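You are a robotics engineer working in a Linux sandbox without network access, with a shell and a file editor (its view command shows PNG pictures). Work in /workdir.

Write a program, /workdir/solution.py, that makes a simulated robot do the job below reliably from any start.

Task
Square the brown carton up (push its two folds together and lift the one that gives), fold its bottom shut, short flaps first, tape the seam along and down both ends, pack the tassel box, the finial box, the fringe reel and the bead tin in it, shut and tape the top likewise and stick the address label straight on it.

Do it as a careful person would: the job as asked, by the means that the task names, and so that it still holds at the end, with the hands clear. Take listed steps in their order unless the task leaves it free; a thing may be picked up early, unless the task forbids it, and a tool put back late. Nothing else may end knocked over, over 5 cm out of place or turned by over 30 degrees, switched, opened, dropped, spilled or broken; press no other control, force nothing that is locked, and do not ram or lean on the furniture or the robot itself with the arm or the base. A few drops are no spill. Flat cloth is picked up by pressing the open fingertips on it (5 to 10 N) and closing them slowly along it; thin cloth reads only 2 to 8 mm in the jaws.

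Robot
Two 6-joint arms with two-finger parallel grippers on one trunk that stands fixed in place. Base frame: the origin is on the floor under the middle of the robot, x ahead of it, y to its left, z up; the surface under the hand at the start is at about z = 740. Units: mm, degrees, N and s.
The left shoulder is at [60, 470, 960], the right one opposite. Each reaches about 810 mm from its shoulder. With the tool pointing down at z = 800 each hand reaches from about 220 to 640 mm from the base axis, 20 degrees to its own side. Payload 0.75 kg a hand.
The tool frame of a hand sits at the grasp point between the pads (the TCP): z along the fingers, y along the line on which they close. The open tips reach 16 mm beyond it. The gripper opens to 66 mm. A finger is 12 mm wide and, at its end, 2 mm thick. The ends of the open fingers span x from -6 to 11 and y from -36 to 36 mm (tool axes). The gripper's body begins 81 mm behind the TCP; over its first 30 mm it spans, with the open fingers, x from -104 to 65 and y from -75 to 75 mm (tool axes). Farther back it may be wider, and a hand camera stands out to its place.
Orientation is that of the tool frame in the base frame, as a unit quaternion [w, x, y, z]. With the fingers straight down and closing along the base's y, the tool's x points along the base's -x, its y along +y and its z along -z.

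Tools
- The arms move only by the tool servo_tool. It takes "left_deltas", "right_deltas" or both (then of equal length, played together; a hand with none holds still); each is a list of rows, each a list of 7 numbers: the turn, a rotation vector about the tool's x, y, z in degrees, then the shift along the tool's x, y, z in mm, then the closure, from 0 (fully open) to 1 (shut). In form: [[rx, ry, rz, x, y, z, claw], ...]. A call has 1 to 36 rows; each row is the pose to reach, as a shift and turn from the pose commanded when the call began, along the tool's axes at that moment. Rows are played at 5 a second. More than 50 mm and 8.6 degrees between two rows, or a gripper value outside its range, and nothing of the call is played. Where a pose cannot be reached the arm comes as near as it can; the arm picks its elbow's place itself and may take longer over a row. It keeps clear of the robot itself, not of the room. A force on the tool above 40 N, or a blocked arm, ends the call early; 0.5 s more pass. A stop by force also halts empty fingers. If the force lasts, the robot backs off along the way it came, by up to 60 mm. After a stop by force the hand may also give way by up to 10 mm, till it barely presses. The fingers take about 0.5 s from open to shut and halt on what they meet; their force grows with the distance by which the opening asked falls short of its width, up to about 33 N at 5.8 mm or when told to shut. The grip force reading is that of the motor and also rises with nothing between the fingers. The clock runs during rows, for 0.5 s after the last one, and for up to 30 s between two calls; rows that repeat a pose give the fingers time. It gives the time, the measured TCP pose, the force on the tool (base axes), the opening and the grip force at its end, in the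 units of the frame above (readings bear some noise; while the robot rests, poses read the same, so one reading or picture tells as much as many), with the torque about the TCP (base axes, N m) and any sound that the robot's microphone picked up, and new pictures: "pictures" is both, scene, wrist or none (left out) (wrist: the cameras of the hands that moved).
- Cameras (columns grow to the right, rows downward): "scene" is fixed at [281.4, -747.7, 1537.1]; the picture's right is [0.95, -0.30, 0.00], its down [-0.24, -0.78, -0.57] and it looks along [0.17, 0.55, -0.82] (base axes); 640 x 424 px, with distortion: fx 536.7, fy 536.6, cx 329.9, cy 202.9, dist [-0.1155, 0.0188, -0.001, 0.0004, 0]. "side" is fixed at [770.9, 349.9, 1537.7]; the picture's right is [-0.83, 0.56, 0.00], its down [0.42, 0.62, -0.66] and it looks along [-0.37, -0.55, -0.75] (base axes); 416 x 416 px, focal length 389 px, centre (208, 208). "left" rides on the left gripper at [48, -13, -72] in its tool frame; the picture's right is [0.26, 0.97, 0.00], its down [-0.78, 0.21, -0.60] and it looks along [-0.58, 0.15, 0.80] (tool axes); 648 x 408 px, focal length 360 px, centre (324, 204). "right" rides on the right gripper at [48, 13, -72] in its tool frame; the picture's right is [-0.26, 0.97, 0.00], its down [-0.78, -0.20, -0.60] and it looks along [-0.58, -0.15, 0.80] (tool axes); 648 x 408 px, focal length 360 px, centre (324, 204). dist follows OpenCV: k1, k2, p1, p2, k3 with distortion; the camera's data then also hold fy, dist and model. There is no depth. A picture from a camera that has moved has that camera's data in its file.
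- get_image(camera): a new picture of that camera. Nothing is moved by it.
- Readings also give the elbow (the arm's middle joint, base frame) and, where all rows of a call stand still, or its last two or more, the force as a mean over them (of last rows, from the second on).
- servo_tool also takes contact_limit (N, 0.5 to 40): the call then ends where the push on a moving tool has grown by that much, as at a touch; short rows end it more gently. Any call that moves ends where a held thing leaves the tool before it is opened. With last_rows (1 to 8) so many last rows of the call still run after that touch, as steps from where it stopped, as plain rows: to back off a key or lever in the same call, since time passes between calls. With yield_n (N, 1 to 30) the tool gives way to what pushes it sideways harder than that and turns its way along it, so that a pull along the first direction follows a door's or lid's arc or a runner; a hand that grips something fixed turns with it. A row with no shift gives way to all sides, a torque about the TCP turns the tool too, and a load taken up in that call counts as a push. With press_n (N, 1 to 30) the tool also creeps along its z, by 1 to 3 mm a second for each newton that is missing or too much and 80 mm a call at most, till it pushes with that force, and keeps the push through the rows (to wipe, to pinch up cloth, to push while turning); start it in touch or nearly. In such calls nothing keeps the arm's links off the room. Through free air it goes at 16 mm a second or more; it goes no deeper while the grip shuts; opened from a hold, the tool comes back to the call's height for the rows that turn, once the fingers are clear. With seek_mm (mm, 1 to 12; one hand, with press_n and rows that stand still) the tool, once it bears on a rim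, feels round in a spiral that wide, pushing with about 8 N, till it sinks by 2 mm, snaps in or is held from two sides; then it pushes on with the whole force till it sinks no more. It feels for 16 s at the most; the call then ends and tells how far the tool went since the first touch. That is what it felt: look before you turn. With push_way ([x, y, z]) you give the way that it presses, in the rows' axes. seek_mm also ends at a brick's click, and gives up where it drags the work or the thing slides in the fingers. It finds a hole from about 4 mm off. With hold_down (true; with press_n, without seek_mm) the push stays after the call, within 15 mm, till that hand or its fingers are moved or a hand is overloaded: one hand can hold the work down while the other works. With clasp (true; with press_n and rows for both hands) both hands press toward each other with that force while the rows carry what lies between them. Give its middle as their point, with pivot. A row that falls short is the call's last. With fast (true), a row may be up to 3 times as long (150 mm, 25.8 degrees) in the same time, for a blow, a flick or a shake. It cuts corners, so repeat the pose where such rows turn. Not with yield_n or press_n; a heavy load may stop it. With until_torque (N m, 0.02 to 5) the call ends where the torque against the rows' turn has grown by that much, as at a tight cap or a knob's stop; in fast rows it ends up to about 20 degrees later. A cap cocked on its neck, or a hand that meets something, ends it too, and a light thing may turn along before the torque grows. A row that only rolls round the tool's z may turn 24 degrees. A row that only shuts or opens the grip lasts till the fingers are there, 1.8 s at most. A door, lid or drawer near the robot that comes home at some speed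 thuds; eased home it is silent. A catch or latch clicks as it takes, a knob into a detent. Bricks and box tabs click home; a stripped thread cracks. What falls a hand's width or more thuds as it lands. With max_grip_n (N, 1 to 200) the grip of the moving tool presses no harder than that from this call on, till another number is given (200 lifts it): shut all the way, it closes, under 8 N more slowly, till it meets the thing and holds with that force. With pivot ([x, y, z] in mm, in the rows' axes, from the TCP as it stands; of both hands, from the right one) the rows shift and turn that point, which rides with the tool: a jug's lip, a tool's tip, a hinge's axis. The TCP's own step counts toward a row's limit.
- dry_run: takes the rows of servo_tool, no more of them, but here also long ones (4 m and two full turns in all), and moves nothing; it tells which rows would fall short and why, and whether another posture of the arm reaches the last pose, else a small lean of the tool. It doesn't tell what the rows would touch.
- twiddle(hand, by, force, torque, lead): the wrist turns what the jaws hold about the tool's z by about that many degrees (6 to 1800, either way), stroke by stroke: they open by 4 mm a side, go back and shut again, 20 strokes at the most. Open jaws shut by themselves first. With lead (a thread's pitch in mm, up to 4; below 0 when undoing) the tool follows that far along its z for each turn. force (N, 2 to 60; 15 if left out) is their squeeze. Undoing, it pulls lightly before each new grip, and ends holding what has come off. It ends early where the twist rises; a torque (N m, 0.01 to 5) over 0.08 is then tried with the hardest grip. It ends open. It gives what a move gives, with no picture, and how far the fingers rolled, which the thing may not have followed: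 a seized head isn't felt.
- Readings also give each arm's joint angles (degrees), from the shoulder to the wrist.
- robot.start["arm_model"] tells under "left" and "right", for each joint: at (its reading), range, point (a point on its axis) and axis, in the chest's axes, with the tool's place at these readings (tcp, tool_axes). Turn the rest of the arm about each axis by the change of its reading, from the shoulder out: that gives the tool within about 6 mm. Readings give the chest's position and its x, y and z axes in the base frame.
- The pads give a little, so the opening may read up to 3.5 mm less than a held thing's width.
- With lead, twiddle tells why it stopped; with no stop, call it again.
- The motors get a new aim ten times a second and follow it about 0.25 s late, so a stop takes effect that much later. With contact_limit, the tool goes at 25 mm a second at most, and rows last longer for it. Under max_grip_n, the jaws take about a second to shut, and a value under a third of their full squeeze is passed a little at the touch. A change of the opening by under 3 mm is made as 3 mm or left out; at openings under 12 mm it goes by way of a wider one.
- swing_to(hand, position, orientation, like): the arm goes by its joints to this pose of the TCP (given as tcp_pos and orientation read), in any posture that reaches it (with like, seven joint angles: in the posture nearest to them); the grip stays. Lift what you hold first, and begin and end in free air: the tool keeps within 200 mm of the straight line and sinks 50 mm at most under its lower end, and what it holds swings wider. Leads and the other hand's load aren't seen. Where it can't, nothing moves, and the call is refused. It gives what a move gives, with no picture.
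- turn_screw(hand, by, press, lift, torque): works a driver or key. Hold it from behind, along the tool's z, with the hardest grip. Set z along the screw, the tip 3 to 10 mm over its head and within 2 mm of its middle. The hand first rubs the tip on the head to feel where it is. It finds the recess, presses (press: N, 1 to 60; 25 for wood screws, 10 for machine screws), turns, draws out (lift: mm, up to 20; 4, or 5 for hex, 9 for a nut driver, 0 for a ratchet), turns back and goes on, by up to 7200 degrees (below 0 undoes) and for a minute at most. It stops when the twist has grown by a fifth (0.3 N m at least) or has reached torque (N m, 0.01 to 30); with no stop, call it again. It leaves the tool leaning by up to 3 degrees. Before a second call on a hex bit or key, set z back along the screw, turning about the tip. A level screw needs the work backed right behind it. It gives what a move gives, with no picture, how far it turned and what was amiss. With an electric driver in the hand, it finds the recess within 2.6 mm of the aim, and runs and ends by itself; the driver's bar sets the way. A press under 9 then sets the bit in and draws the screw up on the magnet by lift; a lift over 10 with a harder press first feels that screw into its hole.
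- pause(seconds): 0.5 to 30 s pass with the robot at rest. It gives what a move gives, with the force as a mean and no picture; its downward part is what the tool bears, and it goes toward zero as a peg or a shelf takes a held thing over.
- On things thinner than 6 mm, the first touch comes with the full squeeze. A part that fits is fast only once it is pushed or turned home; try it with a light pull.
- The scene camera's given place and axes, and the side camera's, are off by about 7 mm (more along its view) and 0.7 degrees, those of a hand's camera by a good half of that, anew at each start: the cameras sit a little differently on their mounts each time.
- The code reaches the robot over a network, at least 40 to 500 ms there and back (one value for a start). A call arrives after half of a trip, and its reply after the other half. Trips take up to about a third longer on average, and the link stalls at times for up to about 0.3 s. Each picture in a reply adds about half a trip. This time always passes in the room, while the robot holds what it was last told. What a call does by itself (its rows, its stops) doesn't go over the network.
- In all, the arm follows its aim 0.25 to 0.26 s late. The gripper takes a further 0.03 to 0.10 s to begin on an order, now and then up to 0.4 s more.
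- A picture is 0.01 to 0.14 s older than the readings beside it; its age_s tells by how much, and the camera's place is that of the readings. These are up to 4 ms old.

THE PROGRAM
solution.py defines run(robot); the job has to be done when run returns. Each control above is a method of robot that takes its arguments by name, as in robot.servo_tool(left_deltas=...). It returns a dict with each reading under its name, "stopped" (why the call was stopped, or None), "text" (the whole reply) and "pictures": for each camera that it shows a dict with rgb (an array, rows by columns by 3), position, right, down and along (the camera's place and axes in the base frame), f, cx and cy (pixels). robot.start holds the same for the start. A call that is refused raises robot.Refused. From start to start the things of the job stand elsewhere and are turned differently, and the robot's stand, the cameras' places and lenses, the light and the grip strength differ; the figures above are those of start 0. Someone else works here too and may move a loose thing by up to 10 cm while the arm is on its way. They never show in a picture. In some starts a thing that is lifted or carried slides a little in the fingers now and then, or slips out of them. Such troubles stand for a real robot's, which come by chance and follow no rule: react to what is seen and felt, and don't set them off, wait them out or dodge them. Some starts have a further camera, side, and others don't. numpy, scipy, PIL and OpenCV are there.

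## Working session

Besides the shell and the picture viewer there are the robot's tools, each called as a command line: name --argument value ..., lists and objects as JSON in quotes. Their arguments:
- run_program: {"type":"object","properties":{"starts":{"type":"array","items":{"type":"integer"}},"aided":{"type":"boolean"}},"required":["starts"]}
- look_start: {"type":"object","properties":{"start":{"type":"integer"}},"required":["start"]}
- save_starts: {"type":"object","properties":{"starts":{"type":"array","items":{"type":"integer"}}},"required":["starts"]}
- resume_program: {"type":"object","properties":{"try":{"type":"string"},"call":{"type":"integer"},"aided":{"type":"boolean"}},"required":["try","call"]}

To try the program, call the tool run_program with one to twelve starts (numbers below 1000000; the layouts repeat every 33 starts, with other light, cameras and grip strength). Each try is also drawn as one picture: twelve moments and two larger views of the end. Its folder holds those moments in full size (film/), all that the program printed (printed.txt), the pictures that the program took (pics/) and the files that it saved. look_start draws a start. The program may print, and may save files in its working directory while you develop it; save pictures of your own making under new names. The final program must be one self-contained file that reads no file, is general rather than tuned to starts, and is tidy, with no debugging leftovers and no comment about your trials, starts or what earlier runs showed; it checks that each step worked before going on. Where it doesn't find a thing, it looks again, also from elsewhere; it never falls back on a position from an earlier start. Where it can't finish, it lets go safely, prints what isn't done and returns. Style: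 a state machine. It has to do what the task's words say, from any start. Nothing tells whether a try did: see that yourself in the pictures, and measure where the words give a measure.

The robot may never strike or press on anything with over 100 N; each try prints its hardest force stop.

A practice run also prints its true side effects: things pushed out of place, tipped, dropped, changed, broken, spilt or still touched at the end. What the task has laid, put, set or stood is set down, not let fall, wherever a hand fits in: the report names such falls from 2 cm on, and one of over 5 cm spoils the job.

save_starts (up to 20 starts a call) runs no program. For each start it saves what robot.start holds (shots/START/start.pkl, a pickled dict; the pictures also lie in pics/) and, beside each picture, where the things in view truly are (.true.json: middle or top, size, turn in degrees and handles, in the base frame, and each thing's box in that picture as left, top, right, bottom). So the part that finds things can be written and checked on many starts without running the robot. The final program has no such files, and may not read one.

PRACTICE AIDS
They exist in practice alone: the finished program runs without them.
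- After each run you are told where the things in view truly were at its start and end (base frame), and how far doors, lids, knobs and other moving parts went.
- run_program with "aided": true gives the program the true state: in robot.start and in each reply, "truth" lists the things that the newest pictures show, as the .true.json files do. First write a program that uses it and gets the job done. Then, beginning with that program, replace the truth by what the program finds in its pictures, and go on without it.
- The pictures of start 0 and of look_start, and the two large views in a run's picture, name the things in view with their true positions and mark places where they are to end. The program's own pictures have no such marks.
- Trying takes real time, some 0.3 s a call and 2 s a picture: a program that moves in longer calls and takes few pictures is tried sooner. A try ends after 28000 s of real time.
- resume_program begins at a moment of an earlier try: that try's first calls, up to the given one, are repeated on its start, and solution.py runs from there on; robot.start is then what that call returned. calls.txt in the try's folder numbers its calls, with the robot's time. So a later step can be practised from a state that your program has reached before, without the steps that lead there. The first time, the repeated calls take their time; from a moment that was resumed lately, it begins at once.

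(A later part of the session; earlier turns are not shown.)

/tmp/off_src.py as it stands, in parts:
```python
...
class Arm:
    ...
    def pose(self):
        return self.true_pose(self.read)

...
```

```bash
cd /workdir; cat > lg.sh <<'E'
#!/bin/bash
# lg.sh RUNDIRPREFIX [grep -E pattern] [from call] [to call]: compact log
for d in /workdir/runs/$1*; do echo "--- $(basename $d)"; awk -F'[][]' -v a=${3:-0} -v b=${4:-9999} '!/^\[/ || ($2>=a && $2<=b)' $d/log.txt | grep -E "${2:-.}" | sed -E "s/ [bflr][bt]=-?0( |$)/\1/g; s/ [bflr][bt]=-?0( |$)/\1/g; s/ z742 t0//; s/ cpu0\.[0-9]//; s/[]['(){},]//g; s/ \(the readings.*//; s/the commanded pose.*//; s/  */ /g" | cut -c1-${W:-150}; done
E
chmod +x lg.sh; ./lg.sh 060 'after (start|square)|END|Not done|CRASH|FAIL|Error|[0-9]\] [a-z_]+:'
```

```text
--- 060_start0
75 after start_folds: lying 380 -227 87 lw=20
87 after square_carton: lying 380 -226 88 lt=-0 lw=72
90 VISION FAIL carton 380. -226. 88. 72.1
102 VISION FAIL carton 370. -84.5 106. 90. 0. -0. 0. -0. 
107 fold_short: stopped in row 25 right hand: the force on the tool passed its limit at 40 N the readings are from after the stop; 
112 VISION FAIL carton 384.8 -78.7 169. 90. 0.2 1.3 0.2 1.3
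123 VISION FAIL carton 384.8 -78.7 169. 90. 0.2 1.3 0.2 1.3
134 VISION FAIL carton 384.8 -78.7 169. 90. 0.2 1.3 0.2 1.3
145 VISION FAIL carton 384.8 -78.7 169. 90. 0.2 1.3 0.2 1.3
156 VISION FAIL carton 384.8 -78.7 169. 90. 0.2 1.3 0.2 1.3
167 VISION FAIL carton 384.8 -78.7 169. 90. 0.2 1.3 0.2 1.3
178 VISION FAIL carton 384.8 -78.7 169. 90. 0.2 1.3 0.2 1.3
189 VISION FAIL carton 384.8 -78.7 169. 90. 0.2 1.3 0.2 1.3
200 VISION FAIL carton 384.8 -78.7 169. 90. 0.2 1.3 0.2 1.3
200 Not done from fold_short on: cannot slide the carton
200 END t=447 bottom 385 -79 169 z876 t90 ft=-0 lb=1 lw=53 rb=1 rt=-1
--- 060_start11
67 after start_folds: lying 385 -195 84 lt=-0 lw=20
79 after square_carton: lying 387 -195 83 bt=-1 lt=1 lw=72
82 VISION FAIL carton 387. -195. 83. 72.2
94 VISION FAIL carton 372.1 -85.8 106. 90. 0.1 -0. 0.1 -0. 
99 fold_short: stopped in row 25 right hand: the force on the tool passed its limit at 40 N the readings are from after the stop; 
104 VISION FAIL carton 373.1 -117.8 150. 90. -0.3 1.2 -0.3 1.2
115 VISION FAIL carton 359.1 -105.4 145. 90. -0.3 1.2 -0.3 1.2
126 VISION FAIL carton 358.1 -104.4 145. 90. -0.3 1.2 -0.3 1.2
137 VISION FAIL carton 358.1 -103.4 145. 90. -0.3 1.2 -0.3 1.2
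148 VISION FAIL carton 358.1 -103.4 145. 90. -0.3 1.2 -0.3 1.2
159 VISION FAIL carton 358.1 -103.4 145. 90. -0.3 1.2 -0.3 1.2
170 VISION FAIL carton 358.1 -103.4 145. 90. -0.3 1.2 -0.3 1.2
181 VISION FAIL carton 358.1 -103.4 145. 90. -0.3 1.2 -0.3 1.2
192 VISION FAIL carton 358.1 -103.4 145. 90. -0.3 1.2 -0.3 1.2
192 Not done from fold_short on: cannot slide the carton
192 END t=396 bottom 358 -103 145 z876 t90 fb=-1 ft=1 lb=1 lw=56 rb=1
--- 060_start18
58 after start_folds: lying 388 -146 88 lw=20
70 after square_carton: lying 386 -148 88 lt=-0 lw=73
85 VISION FAIL carton 373. -80.2 107. 90. 0.1 -0. 0.1 -0. 
94 VISION FAIL carton 364.9 -71.3 178. 90. -0.8 1.4 -0.8 1.4
96 fold_long: the right arm cannot reach 470. -168. 909.
101 VISION FAIL carton 364.9 -71.3 178. 90. -0.8 1.4 -0.8 1.4
103 fold_long: the right arm cannot reach 470. -168. 909.
108 VISION FAIL carton 364.9 -71.3 178. 90. -0.8 1.4 -0.8 1.4
110 fold_long: the right arm cannot reach 470. -168. 909.
115 VISION FAIL carton 364.9 -71.3 178. 90. -0.8 1.4 -0.8 1.4
117 fold_long: the right arm cannot reach 470. -168. 909.
119 Not done from fold_long on: cannot fold the long flaps
119 END t=220 bottom 365 -71 178 z876 t90 bt=1 fb=-1 lb=1 lw=52 rb=2
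--- 060_start19
50 after start_folds: lying 415 -141 110 lb=-0 lw=19
53 VISION FAIL carton 415.3 -141.6 110. 18.8
62 after square_carton: lying 421 -148 108 lt=-0 lw=74
65 VISION FAIL carton 421. -148. 108. 74.
77 VISION FAIL carton 369.2 -87.3 108. 90. 0. 0. 0. 0. 
82 fold_short: stopped in row 25 right hand: the force on the tool passed its limit at 41 N the readings are from after the stop; 
87 VISION FAIL carton 401.8 -142.6 170. 90. 0. 1.3 0. 1.3
89 fold_short: the right arm cannot reach 512. -247. 911.
94 VISION FAIL carton 401.8 -142.6 170. 90. 0. 1.3 0. 1.3
96 fold_short: the right arm cannot reach 512. -247. 911.
101 VISION FAIL carton 401.8 -142.6 170. 90. 0. 1.3 0. 1.3
103 fold_short: the right arm cannot reach 512. -247. 911.
105 Not done from fold_short on: cannot fold the short flaps
105 END t=193 bottom 402 -143 170 z876 t90 bt=2 lb=1 lw=56 rb=1 rt=-1
--- 060_start2
75 after start_folds: lying 393 -205 74 lt=0 lw=18
87 after square_carton: lying 394 -209 74 lt=0 lw=73
98 VISION FAIL carton 361.2 -81. 109. 90. 0. 0. 0. 0. 
103 fold_short: stopped in row 25 right hand: the force on the tool passed its limit at 40 N the readings are from after the stop; 
108 VISION FAIL carton 378.4 -105.7 156. 90. -1. 1.3 -1. 1.3
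119 VISION FAIL carton 353.2 -97.4 145. 90. -1. 1.3 -1. 1.3
130 VISION FAIL carton 353.1 -94.9 145. 90. -1. 1.3 -1. 1.3
141 VISION FAIL carton 351.7 -92. 145. 90. -1. 1.3 -1. 1.3
152 VISION FAIL carton 351.7 -92. 145. 90. -1. 1.2 -1. 1.2
163 VISION FAIL carton 352.6 -91.9 145. 90. -0.9 1.2 -0.9 1.2
174 VISION FAIL carton 351.5 -90.6 145. 90. -0.9 1.2 -0.9 1.2
185 VISION FAIL carton 352.4 -90.3 145. 90. -0.9 1.2 -0.9 1.2
196 VISION FAIL carton 352.3 -90.2 145. 90. -0.9 1.2 -0.9 1.2
196 Not done from fold_short on: cannot slide the carton
196 END t=417 bottom 352 -90 145 z876 t90 bb=-1 bt=1 fb=-1 lb=1 lw=60 rb=1
--- 060_start5
69 VISION FAIL fringe reel 471. 133. 0.
86 after start_folds: lying 404 -151 87 lt=0 lw=20
98 after square_carton: lying 404 -152 87 lt=-0 lw=74
113 VISION FAIL carton 367.7 -79.4 106. 90. 0. -0. 0. -0. 
118 fold_short: stopped in row 25 right hand: the force on the tool passed its limit at 40 N the readings are from after the stop; 
123 VISION FAIL carton 385.6 -93.8 166. 90. -0.6 1.4 -0.6 1.4
134 VISION FAIL carton 385.6 -93.8 166. 90. -0.6 1.4 -0.6 1.4
145 VISION FAIL carton 385.6 -93.8 166. 90. -0.6 1.4 -0.6 1.4
156 VISION FAIL carton 385.6 -93.8 166. 90. -0.6 1.4 -0.6 1.4
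167 VISION FAIL carton 385.6 -93.8 166. 90. -0.6 1.4 -0.6 1.4
178 VISION FAIL carton 385.6 -93.8 166. 90. -0.6 1.4 -0.6 1.4
189 VISION FAIL carton 385.6 -93.8 166. 90. -0.6 1.4 -0.6 1.4
200 VISION FAIL carton 385.6 -93.8 166. 90. -0.6 1.4 -0.6 1.4
211 VISION FAIL carton 385.6 -93.8 166. 90. -0.6 1.4 -0.6 1.4
211 Not done from fold_short on: cannot slide the carton
211 END t=495 bottom 386 -94 166 z876 t90 bb=-1 lb=1 lw=54 rb=1
```

```bash
cd /workdir; ls; ls src dev; wc -l src/*
```

```text
__pycache__
dev
dry.py
dryall.sh
lg.sh
lib
mk.sh
mont.py
mv.py
pics
runs
sh.sh
shots
solution.py
src
start0
truth.py
v
zoom.py
dev:
cal.json
col.py
dev.py
off.py
old
ref54.pkl
resume.txt
tables.pkl
x1.py

src:
10_geometry.py
20_arms.py
30_seeing.py
35_things.py
38_survey.py
39_scene.py
40_carton.py
50_tape.py
60_goods.py
70_label.py
80_places.py
85_job.py
  145 src/10_geometry.py
  363 src/20_arms.py
  284 src/30_seeing.py
   74 src/35_things.py
   79 src/38_survey.py
   49 src/39_scene.py
  203 src/40_carton.py
  107 src/50_tape.py
  108 src/60_goods.py
   57 src/70_label.py
  115 src/80_places.py
  245 src/85_job.py
 1829 total
```

```bash
cd /workdir; cat src/40_carton.py src/85_job.py
```

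```text
# ---------------------------------------------------------------- handling the carton
# The seam's frame: origin amid the upper opening at the long flaps' hinges, x along the seam, z up.

CLASP = 18.0  # N
CRADLE = 22.0  # degrees from the carton's length at which a hand meets a corner


def seam_of(stance):
    return Pose(stance[:3] + LONG_HINGE * UP, rot_z(stance[3]))


def raised(way, by):
    return Way(way.pose.shifted(by * UP), gap=way.gap)


def drag_carton(robot, place, stops):
    """Presses on the middle of the flat carton and draws it over the table, its place going by these stops (x, y)."""
    def way(stop, height, push=0.0):
        point = place(((LENGTH - FLAT_LENGTH) / 2, 0, height)) + vec(*(stop - place.p[:2]), 0)
        return Way(tip_at(point, aim(30, 0)), OPENING, -push * UP)

    arm, start = robot.right, place.p[:2]
    robot.travel(right=[way(start, 60), way(start, 10), way(stops[-1], 10)])
    robot.go(arm, way(start, 11), way(start, 9, 9), *(way(stop, 9, 9) for stop in stops), way(stops[-1], 14), speed=60)
    robot.go(arm, way(stops[-1], 70))


def stop_way(place, out=0.0, height=0.0, down=0.0, push=0.0):
    """The left hand as a stop at the lying carton's left fold."""
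    return Way(tip_at(place((LENGTH / 2 + 2 + out, 0, 3 + height)), aim(-85, 38, -90)), 0, -down * UP - push * place.R[:, 0])


def fold_point(angle, inset, up):
    """A point by the lying carton's right fold, with the wall at an angle."""
    c, s = cos_sin(angle)
    return vec(inset - LENGTH / 2 - WIDTH * c, 0, WIDTH * s + up - 2)


def start_folds(robot, place, wall, force):
    """Pushes the folds together and lifts the right one, till the creases have given.

    Only a push that goes through the creases opens them, so the left fingertip
    stands on the table and the right fingers are rocked as they push.
    """
    def fold(angle, inset=0.0, lean=0.0, push=0.0, up=0.0):
        return Way(place @ tip_at(fold_point(angle, inset - 4, up), aim(0, lean, 90)), 0, push * place.R[:, 0])

    right = robot.right
    rising = [fold(angle, np.interp(angle, (20, 80), (0, 12)), -5, np.interp(angle, (20, 30, 50), (force, 28, 10)), -4)
              for angle in range(22, 83, 5)]
    robot.travel(left=[stop_way(place, 20, 60), stop_way(place)], right=[fold(wall, -20, 5, up=60), fold(wall), *rising])
    robot.move({"left": stop_way(place, 11, 16), "right": fold(wall, -20, 5, up=16), "speed": 90},
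               {"left": stop_way(place, 6), "right": fold(wall, -18, 5)}, {"left": stop_way(place)},
               {"left": stop_way(place, down=12), "rows": 3}, {"right": fold(wall, 4, 6)},
               {"left": stop_way(place, 0, 0, 12, force / 2), "right": fold(wall, 0, 6, force), "rows": 5}, speed=40)
    robot.go(right, fold(wall + 7, 0, 6, force), fold(wall + 11, 0, -11, force), fold(wall + 14, 0, 2, force), speed=30, spin=12)
    robot.move({"right": rising[0]}, {"left": stop_way(place, 0, 0, 12, 5), "right": rising[1]},
               *({"right": way} for way in rising[2:6]), speed=60)
    given = (right.aimed.p - right.pose.p) @ place.R[:, 0] < 15
    back = rising[6:] + rising[:4:-1] if given else rising[4::-1] + [fold(wall)]
    robot.go(right, *(Way(way.pose) for way in back), speed=100)
    robot.move({"left": stop_way(place, 8, 15), "right": Way(right.aimed.shifted(-50 * given * place.R[:, 0] - 10 * place.R[:, 0]))},
               {"left": stop_way(place, 30, 80), "right": Way(fold(wall, -20, up=150).pose)}, speed=100)


def square_carton(robot, place, wall):
    """Takes the right fold between the fingertips and lifts it well past upright, as the creases spring back."""
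    def fold(angle, inset, up, lean=25.0, push=0.0):
        axes = aim(0, lean, 90)
        return Way(place @ tip_at(fold_point(angle, inset, up) + 30 * np.sign(axes[2, 1]) * axes[:, 1], axes), 60, -push * UP)

    left, right = robot.left, robot.right
    lifting = [fold(angle, 12, -4) for angle in np.linspace(wall + 4, 92, 14)]
    over = [fold(92, 8, -10, 10, 10), *(fold(angle, 8, 3, 3, 10) for angle in (100, 108, 116, 124, 131))]
    robot.travel(left=[stop_way(place, 20, 60), stop_way(place)], right=[fold(wall, -20, 60), *lifting, *over])
    robot.move({"left": stop_way(place, 11, 16), "right": fold(wall, -20, 16), "speed": 90},
               {"left": stop_way(place, 8), "right": fold(wall, -16, -5)},
               {"left": stop_way(place, 2), "right": fold(wall, 0, -5)},
               {"left": stop_way(place, 2, 0, 6), "right": fold(wall, 10, -5)}, speed=40)
    robot.go(right, *lifting[:2], speed=40)
    robot.go(right, *lifting[2:], over[0], speed=90)
    robot.go(left, stop_way(place, 8, 8), stop_way(place, 60, 30), stop_way(place, 100, 150))
    robot.go(right, *over[1:], speed=70)
    robot.go(right, *(over[-1].pose.shifted(place.R @ step) for step in ((-5, 0, 0), (-70, 0, 50), (-110, 0, 100))), speed=80)


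def carry_carton(robot, start, end, height, way, styles, force, wide=25.0):
    """Takes the carton between both hands from one stance to the other; each hand holds in the style that suits it."""
    def worth(arm, style):
        track = arm.best_track([way(arm, carton, 0, *style) for carton in (first, *between[::2], last)])
        free = min(robot.clearance(arm, q, leave_out=("carton",)) for q in track)
        measures = vec(arm.track_room(track), 0.7 * free, np.abs(track[:, 4]).min() - 5)
        return min(*measures, 15) + np.minimum(measures, 40).sum() / 100

    def both(carton, push=0.0, out=0.0, **pace):
        poses = {name: way(arm, carton, out, *chosen[name]) for name, arm in robot.arms.items()}
        across = unit(poses["right"]((0, 0, TIP)) - poses["left"]((0, 0, TIP)))
        return {"left": Way(poses["left"], OPENING, push * across), "right": Way(poses["right"], OPENING, -push * across), **pace}

    first, last = pose_of(start), pose_of(end)
    count = int(np.max(np.abs(end - start) / (14, 14, np.inf, 5.5, 5.5))) + 2
    between = [pose_of(vec(x, y, height, yaw, roll)) for x, y, _, yaw, roll in np.linspace(start, end, count)]
    chosen = {name: max(styles, key=lambda style: worth(arm, style)) for name, arm in robot.arms.items()}
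    carrying = [both(carton, force) for carton in between]
    robot.travel(**{name: [leg[name] for leg in (both(first, out=wide), *carrying, both(last))] for name in HANDS})
    robot.move(both(first, speed=40), both(first, force, rows=3), both(between[0], force, speed=80), *carrying[1:],
               both(last.shifted(min(height - end[2], 15) * UP), force, speed=100), both(last, force, speed=30),
               both(last, rows=3), both(last, out=25, speed=50))


def turn_carton(robot, start, end, twists, spot, wide=25.0):
    """Clasps the carton at a spot (y, z) of its end walls, lifts it and turns it about its length.

    Only fingers that are nearly square to the wall bear on their rubber; the twists are about the carton's x.
    """
    def way(arm, carton, out, roll, twist):
        point = (-arm.side * (LENGTH / 2 + CARD + 1 + out), *spot)
        downward = (carton.R @ rot_x(twist))[2, 2]
        return carton @ tip_at(point, rot_x(twist) @ aim(90 - 90 * arm.side, 90 - 12 * downward, roll))

    carry_carton(robot, start, end, 925, way, list(product((0, 180), twists)), CLASP, wide)


def slide_carton(robot, start, end):
    """Cradles two opposite corners of the standing carton between open fingers and slides it over the table."""
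    def way(arm, carton, out, pitch, roll):
        hand = Pose(carton.p + 28 * UP, rot_z(carton.yaw + 90 + 90 * arm.side))
        c, s = cos_sin(CRADLE)
        corner = vec(LENGTH / 2 + CARD, -WIDTH / 2 - CARD, 0)
        point = corner + OPENING / 2 * vec(-s, c, 0) + (out + 6 * cos_sin(pitch)[1]) * heading(-CRADLE)
        return hand @ tip_at(point, aim(180 - CRADLE, 90 - pitch, roll))

    carry_carton(robot, start, end, start[2], way, list(product((15, 24, 32, 38), (0, 180))), 4)


def flap_way(seam, inward, angle, radius, axes, off, gap, push=0.0, along=0.0):
    """Fingertips on the outside of the flap that folds towards the azimuth `inward` of the seam's frame."""
    n = heading(inward)
    hinge = -n * LENGTH / 2 + (SHORT_HINGE - LONG_HINGE) * UP if inward % 180 == 0 else -n * WIDTH / 2
    c, s = cos_sin(angle)
    outward = s * UP - c * n
    point = hinge + radius * (s * n + c * UP) + (CARD + off) * outward + vec(along, 0, 0)
    return Way(seam @ tip_at(point, axes), gap=gap, push=-push * seam.R @ outward)


def play(robot, legs, **options):
    """Travels to the first leg and plays the others."""
    robot.travel(**{name: [leg[name] for leg in legs if name in leg] for name in HANDS if name in legs[0]})
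    return robot.move(*legs[1:], **options)


def fold_short_flaps(robot, seam):
    """Bends both short flaps right down inside, so that they spring back to about level."""
    def both(angle, off=None, push=1.0):
        lean = np.interp(angle, (60, 90, 168), (35, 30, 1))
        off = np.interp(angle, (60, 168), (3, 6)) if off is None else off
        push *= np.interp(angle, (0, 25, 110, 168), (0, 3, 4, 7))
        return {"left": flap_way(seam, 180, angle, 50, aim(180, lean), off, 20, push),
                "right": flap_way(seam, 0, angle, 50, aim(0, lean, 180), off, 20, push)}

    above = {name: raised(way, 75) for name, way in both(0, 35).items()}
    down = [both(angle) for angle in (*range(0, 166, 15), 168)]
    robot.travel(**{name: [above[name], *(leg[name] for leg in down)] for name in HANDS})
    robot.move(both(0, 20))
    robot.move(*down, speed=50, spin=20)
    robot.move(*(both(angle, push=0) for angle in range(150, 44, -15)),
               {name: raised(way, 70) for name, way in both(45).items()}, speed=90)


def long_way(seam, name, angle, radius=66, push=0.0, off=4.0):
    """The left hand folds the long flap on the far side, the right hand the near one."""
    inward, towards = (90, 155) if name == "left" else (-90, -25)
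    return flap_way(seam, inward, angle, radius, aim(towards, 55), off, 0, push)


def hold_way(seam, height, gap, push=0.0):
    """The left fingertips astride the seam, on both long flaps."""
    return Way(seam @ tip_at((50, 0, height + 7), aim(180, 40)), gap=gap, push=-push * UP)


def fold_long_flaps(robot, seam):
    """Starts each long flap while the other hand backs the carton up, low on its flap; then folds both flat."""
    def both(left, right):
        return {"left": long_way(seam, "left", *left), "right": long_way(seam, "right", *right)}

    above = {name: raised(long_way(seam, name, 0, off=25), 60) for name in HANDS}
    first = [both((0, 36, 0), (0, 66, 0)), both((4, 36, 5), (10, 66, 5)), both((8, 36, 9), (20, 66, 9)),
             both((8, 36, 8), (35, 66, 9)), both((6, 36, 6), (50, 66, 9)), both((4, 36, 3), (60, 66, 9))]
    second = [both((0, 66, 0), (45, 36, 5)), both((10, 66, 5), (45, 36, 8)), both((20, 66, 9), (45, 36, 12)),
              both((35, 66, 9), (45, 36, 11)), both((50, 66, 9), (50, 45, 10))]
    flat = [both((angle, 66, 9), (angle, 66, 9)) for angle in (62, 76, 90)]
    robot.travel(left=[above["left"], *(leg["left"] for leg in first + flat), hold_way(seam, 0, 34)],
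                 right=[above["right"], *(leg["right"] for leg in first + flat)])
    robot.move(both((0, 36, 0, 15), (0, 66, 0, 15)))
    robot.move(*first, speed=45)
    robot.move(*second, speed=45)
    robot.move(*flat, speed=45)
    robot.go(robot.left, *(long_way(seam, "left", angle, push=push) for angle, push in ((70, 5), (45, 0), (30, 0))),
             hold_way(seam, 70, OPENING), speed=90)
    robot.go(robot.left, hold_way(seam, 45, OPENING), hold_way(seam, 20, 50, 5), hold_way(seam, 0, 34, 10), speed=50)
    right = long_way(seam, "right", 90)
    robot.move({"left": hold_way(seam, 0, 34, 22), "right": right, "rows": 4},
               {"right": Way(right.pose.shifted(seam.R @ vec(-70, 30, 100)))})
# ---------------------------------------------------------------- the job

FOLD_PUSH = 44.0  # asked of the soft arm, which then pushes sideways with under half of it
STARTED = 10.0  # degrees between the walls, from which a light push opens them further
SQUARED = 60.0  # degrees between the walls, from which the clasp does the rest
TRIES = 4


class Job:
    """A state machine. A state checks whether its step is done and names the next state; else it acts and comes again."""

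    def __init__(self, link):
        self.robot = Robot(link)
        self.scene = Scene(self.robot)
        self.table = self.plan = self.gun_home = self.hold = None
        self.end = "bottom"  # of the carton, which is being closed
        self.doubts = []  # the looks that the carton may have since it was handled
        self.packed = []
        self.tries = Counter()

    def run(self):
        state = self.survey
        while state:
            try:
                state = state()
            except Trouble as why:
                print(f"{state.__name__}: {why}")
                self.recover()
            except GiveUp as why:
                print(f"Not done, from '{state.__name__}' on: {why}")
                break

    def attempt(self, step, most=TRIES):
        self.tries[step, self.end] += 1
        if self.tries[step, self.end] > most:
            raise GiveUp(f"cannot {step}")
        return self.tries[step, self.end]

    def recover(self):
        robot = self.robot
        for arm in robot.arms.values():
            if len(arm.carried) and arm.gap < 10:
                arm.empty()
        robot.move({name: Way(arm.pose @ Pose((0, 0, -20))) for name, arm in robot.arms.items()}, speed=60, may_stop=True)
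        robot.move({name: Way(arm.hover(arm.goal, min(980 - arm.pose.p[2], 120))) for name, arm in robot.arms.items()}, speed=100, may_stop=True)

    # The carton

    def carton(self, hands=HANDS):
        """The carton; it is looked at anew if it has been handled."""
        if self.doubts:
            robot, middle = self.robot, np.vstack(self.scene["carton"].parts()).mean(0)
            shots = look_from(robot, **{name: carton_view(robot, robot.arms[name], middle) for name in hands})
            if not self.scene.see("carton", shots, self.doubts):
                self.scene.search("carton", self.doubts)
            self.doubts, self.shots = [], shots
        return self.scene["carton"]

    def expect(self, place, *looks):
        self.scene.note("carton", Thing(looks[0], *place[:3]))
        self.doubts = list(looks)

    def stance(self, place=None):
        x, y, yaw = self.carton().values[:3] if place is None else place
        return vec(x, y, STANDING[self.end], yaw, 180 * (self.end == "bottom"))

    def bring_to(self, place, within=(14, 14, 6)):
        """Slides the standing carton to a place."""
        while (np.abs(self.carton().values[:3] - place) > within).any():
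            self.attempt("slide the carton", 8)
            look, start = self.carton().look, self.stance()
            self.doubts = [look]
            slide_carton(self.robot, start, self.stance(place))
            self.expect(place, look)

    # The goods

    def fetch(self, name):
        def hover(place):
            self.hold = hold_for(self.robot, name, place)
            stand_by(self.robot, self.robot.other(self.hold.arm))
            self.hold.hover(place)
            return self.hold.arm

        if not self.holding():
            place = self.scene.approach(name, hover)
            self.hold.pick(place)

    def holding(self):
        return self.hold is not None and len(self.hold.arm.carried) > 0

    def set_aside(self):
        """Puts the good that is held where the work leaves it alone; the right hand only hands it on."""
        hold = self.hold
        place = self.plan.parking(hold.name, self.table, hold.arm)
        self.scene.note(hold.name, Thing(LOOKS[hold.name], *place))
        solid = self.robot.things.pop(hold.name)
        hold.put(on_table(*place))
        self.robot.things[hold.name] = solid

    # The states

    def survey(self):
        self.attempt("make out the things on the table", 2)
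        robot, scene = self.robot, self.scene
        for arm in robot.arms.values():
            robot.swing(arm, arm.read)
        shots = look_round(robot)
        for name, thing in calibrate(shots, list(robot.arms.values())).items():
            scene.note(name, thing)
        for name in LOOKS:
            if name not in scene.things:
                scene.search(name)
        self.table = table_in(shots, scene.things.values())
        return self.make_room

    def make_room(self):
        """Sets aside the goods that are in the way, and draws the flat carton to where both hands can open it."""
        carton = self.carton()
        self.plan = plan = Plan(self.scene)
        plan.choose_opening()
        for name in [self.hold.name] if self.holding() else plan.in_the_way():
            self.attempt(f"set the {name} aside")
            self.fetch(name)
            self.set_aside()
            return self.make_room
        if plan.drag and self.tries["drag the carton", self.end] < TRIES:
            self.attempt("drag the carton")
            self.doubts = [carton.look]
            drag_carton(self.robot, carton.place, plan.drag)
            self.expect(plan.opening, lying_look(FLAT, 1))
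            return self.make_room
        return self.square_up

    def square_up(self):
        carton = self.carton()
        wall = carton.values[3]
        if wall > SQUARED:
            return self.stand_up
        if wall < STARTED:
            tries = self.attempt("make the folds give", 6)
            self.doubts = looks = [lying_look(angle, 8) for angle in (20, 4)]
            start_folds(self.robot, carton.place, max(wall, FLAT), min(FOLD_PUSH + 8 * tries, 72))
        else:
            self.attempt("square the carton up")
            self.doubts = looks = [lying_look(angle, 10) for angle in (74, 45, 20)]
            square_carton(self.robot, carton.place, wall)
        self.expect(carton.values, *looks)
        return self.square_up

    def stand_up(self):
        carton = self.carton()
        if len(carton.values) > 4:
            return self.fold_short
        self.attempt("stand the carton on its top")
        self.doubts = looks = [standing_look("bottom", 0, 0), lying_look(74, 10)]
        wall = carton.values[3]
        turn_carton(self.robot, lying_stance(*carton.values), self.stance(STANDING_PLACE), (0, 180), (20, -15),
                    25 + 55 / np.tan(np.radians(wall)))
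        self.expect(STANDING_PLACE, *looks)
        return self.stand_up

    def fold_short(self):
        self.attempt("fold the short flaps")
        self.bring_to(STANDING_PLACE if self.end == "bottom" else PACKING_PLACE, (25, 25, 12))
        place, seam = self.carton().values, seam_of(self.stance())
        self.doubts = [standing_look(self.end, 0, 0)]
        fold_short_flaps(self.robot, seam)
        self.expect(place, standing_look(self.end, 86, 0))
        return self.fold_long

    def fold_long(self):
        self.attempt("fold the long flaps")
        self.bring_to(self.plan.closing)
        place, seam = self.carton().values, seam_of(self.stance())
        self.doubts = [standing_look(self.end, 88, long) for long in (45, 0, 88)]
        fold_long_flaps(self.robot, seam)
        self.expect(place, standing_look(self.end, 90, 90))
        return self.tape

    def tape(self):
        """The left hand holds the long flaps down till the tape does."""
        robot, scene = self.robot, self.scene
        self.attempt("tape the seam")
        self.carton(["right"])
        seam, gun = seam_of(self.stance()), scene.approach("tape gun", lambda place: hover_over_gun(robot, place))
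        grip, self.gun_home = take_gun(robot, gun)
        thing = scene["tape gun"]
        scene.forget("tape gun")
        self.doubts = [standing_look(self.end, 90, long) for long in (90, 45)]
        self.unbroken = tape_seam(robot, seam, grip)
        stand_by(robot, robot.left)
        return_gun(robot, self.gun_home)
        scene.note("tape gun", thing)
        return self.check_tape

    def check_tape(self):
        carton = self.carton()
        if min(carton.values[[4, 6]]) < 78:
            return self.fold_long
        return self.turn_over if self.end == "bottom" else self.label

    def turn_over(self):
        self.attempt("turn the carton over")
        self.bring_to(self.plan.turning, (20, 20, 6))
        start = self.stance()
        self.end = "top"
        self.doubts = looks = [standing_look("top", 0, 0)]
        turn_carton(self.robot, start, self.stance(self.plan.turning), range(-30, 31, 10), (0, 25))
        self.expect(self.plan.turning, *looks)
        return self.pack

    def pack(self):
        for name in GOODS:
            if name not in self.packed:
                self.attempt(f"pack the {name}")
                self.bring_to(PACKING_PLACE, (15, 15, 8))
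                stance = self.stance()
                self.fetch(name)
                if not self.hold.fit_to_stow:
                    self.set_aside()
                    return self.pack
                self.scene.forget(name)
                self.doubts = [self.carton().look]
                stow(self.robot, name, stance)
                self.packed.append(name)
                return self.pack
        return self.fold_short

    def label(self):
        robot, scene = self.robot, self.scene
        self.attempt("stick the label on", 2)
        spot = seam_of(self.stance()) @ LABEL_SPOT
        label = scene.approach("label", lambda place: hover_over_label(robot, place))
        label = label.shifted(LABEL[2] * UP)
        grip = label_grip(robot, label, spot)
        take_label(robot, label, grip, spot)
        stick_label(robot, spot, grip)
        self.doubts = [self.carton().look]
        self.carton()
        return None


def run(robot):
    Job(robot).run()
```

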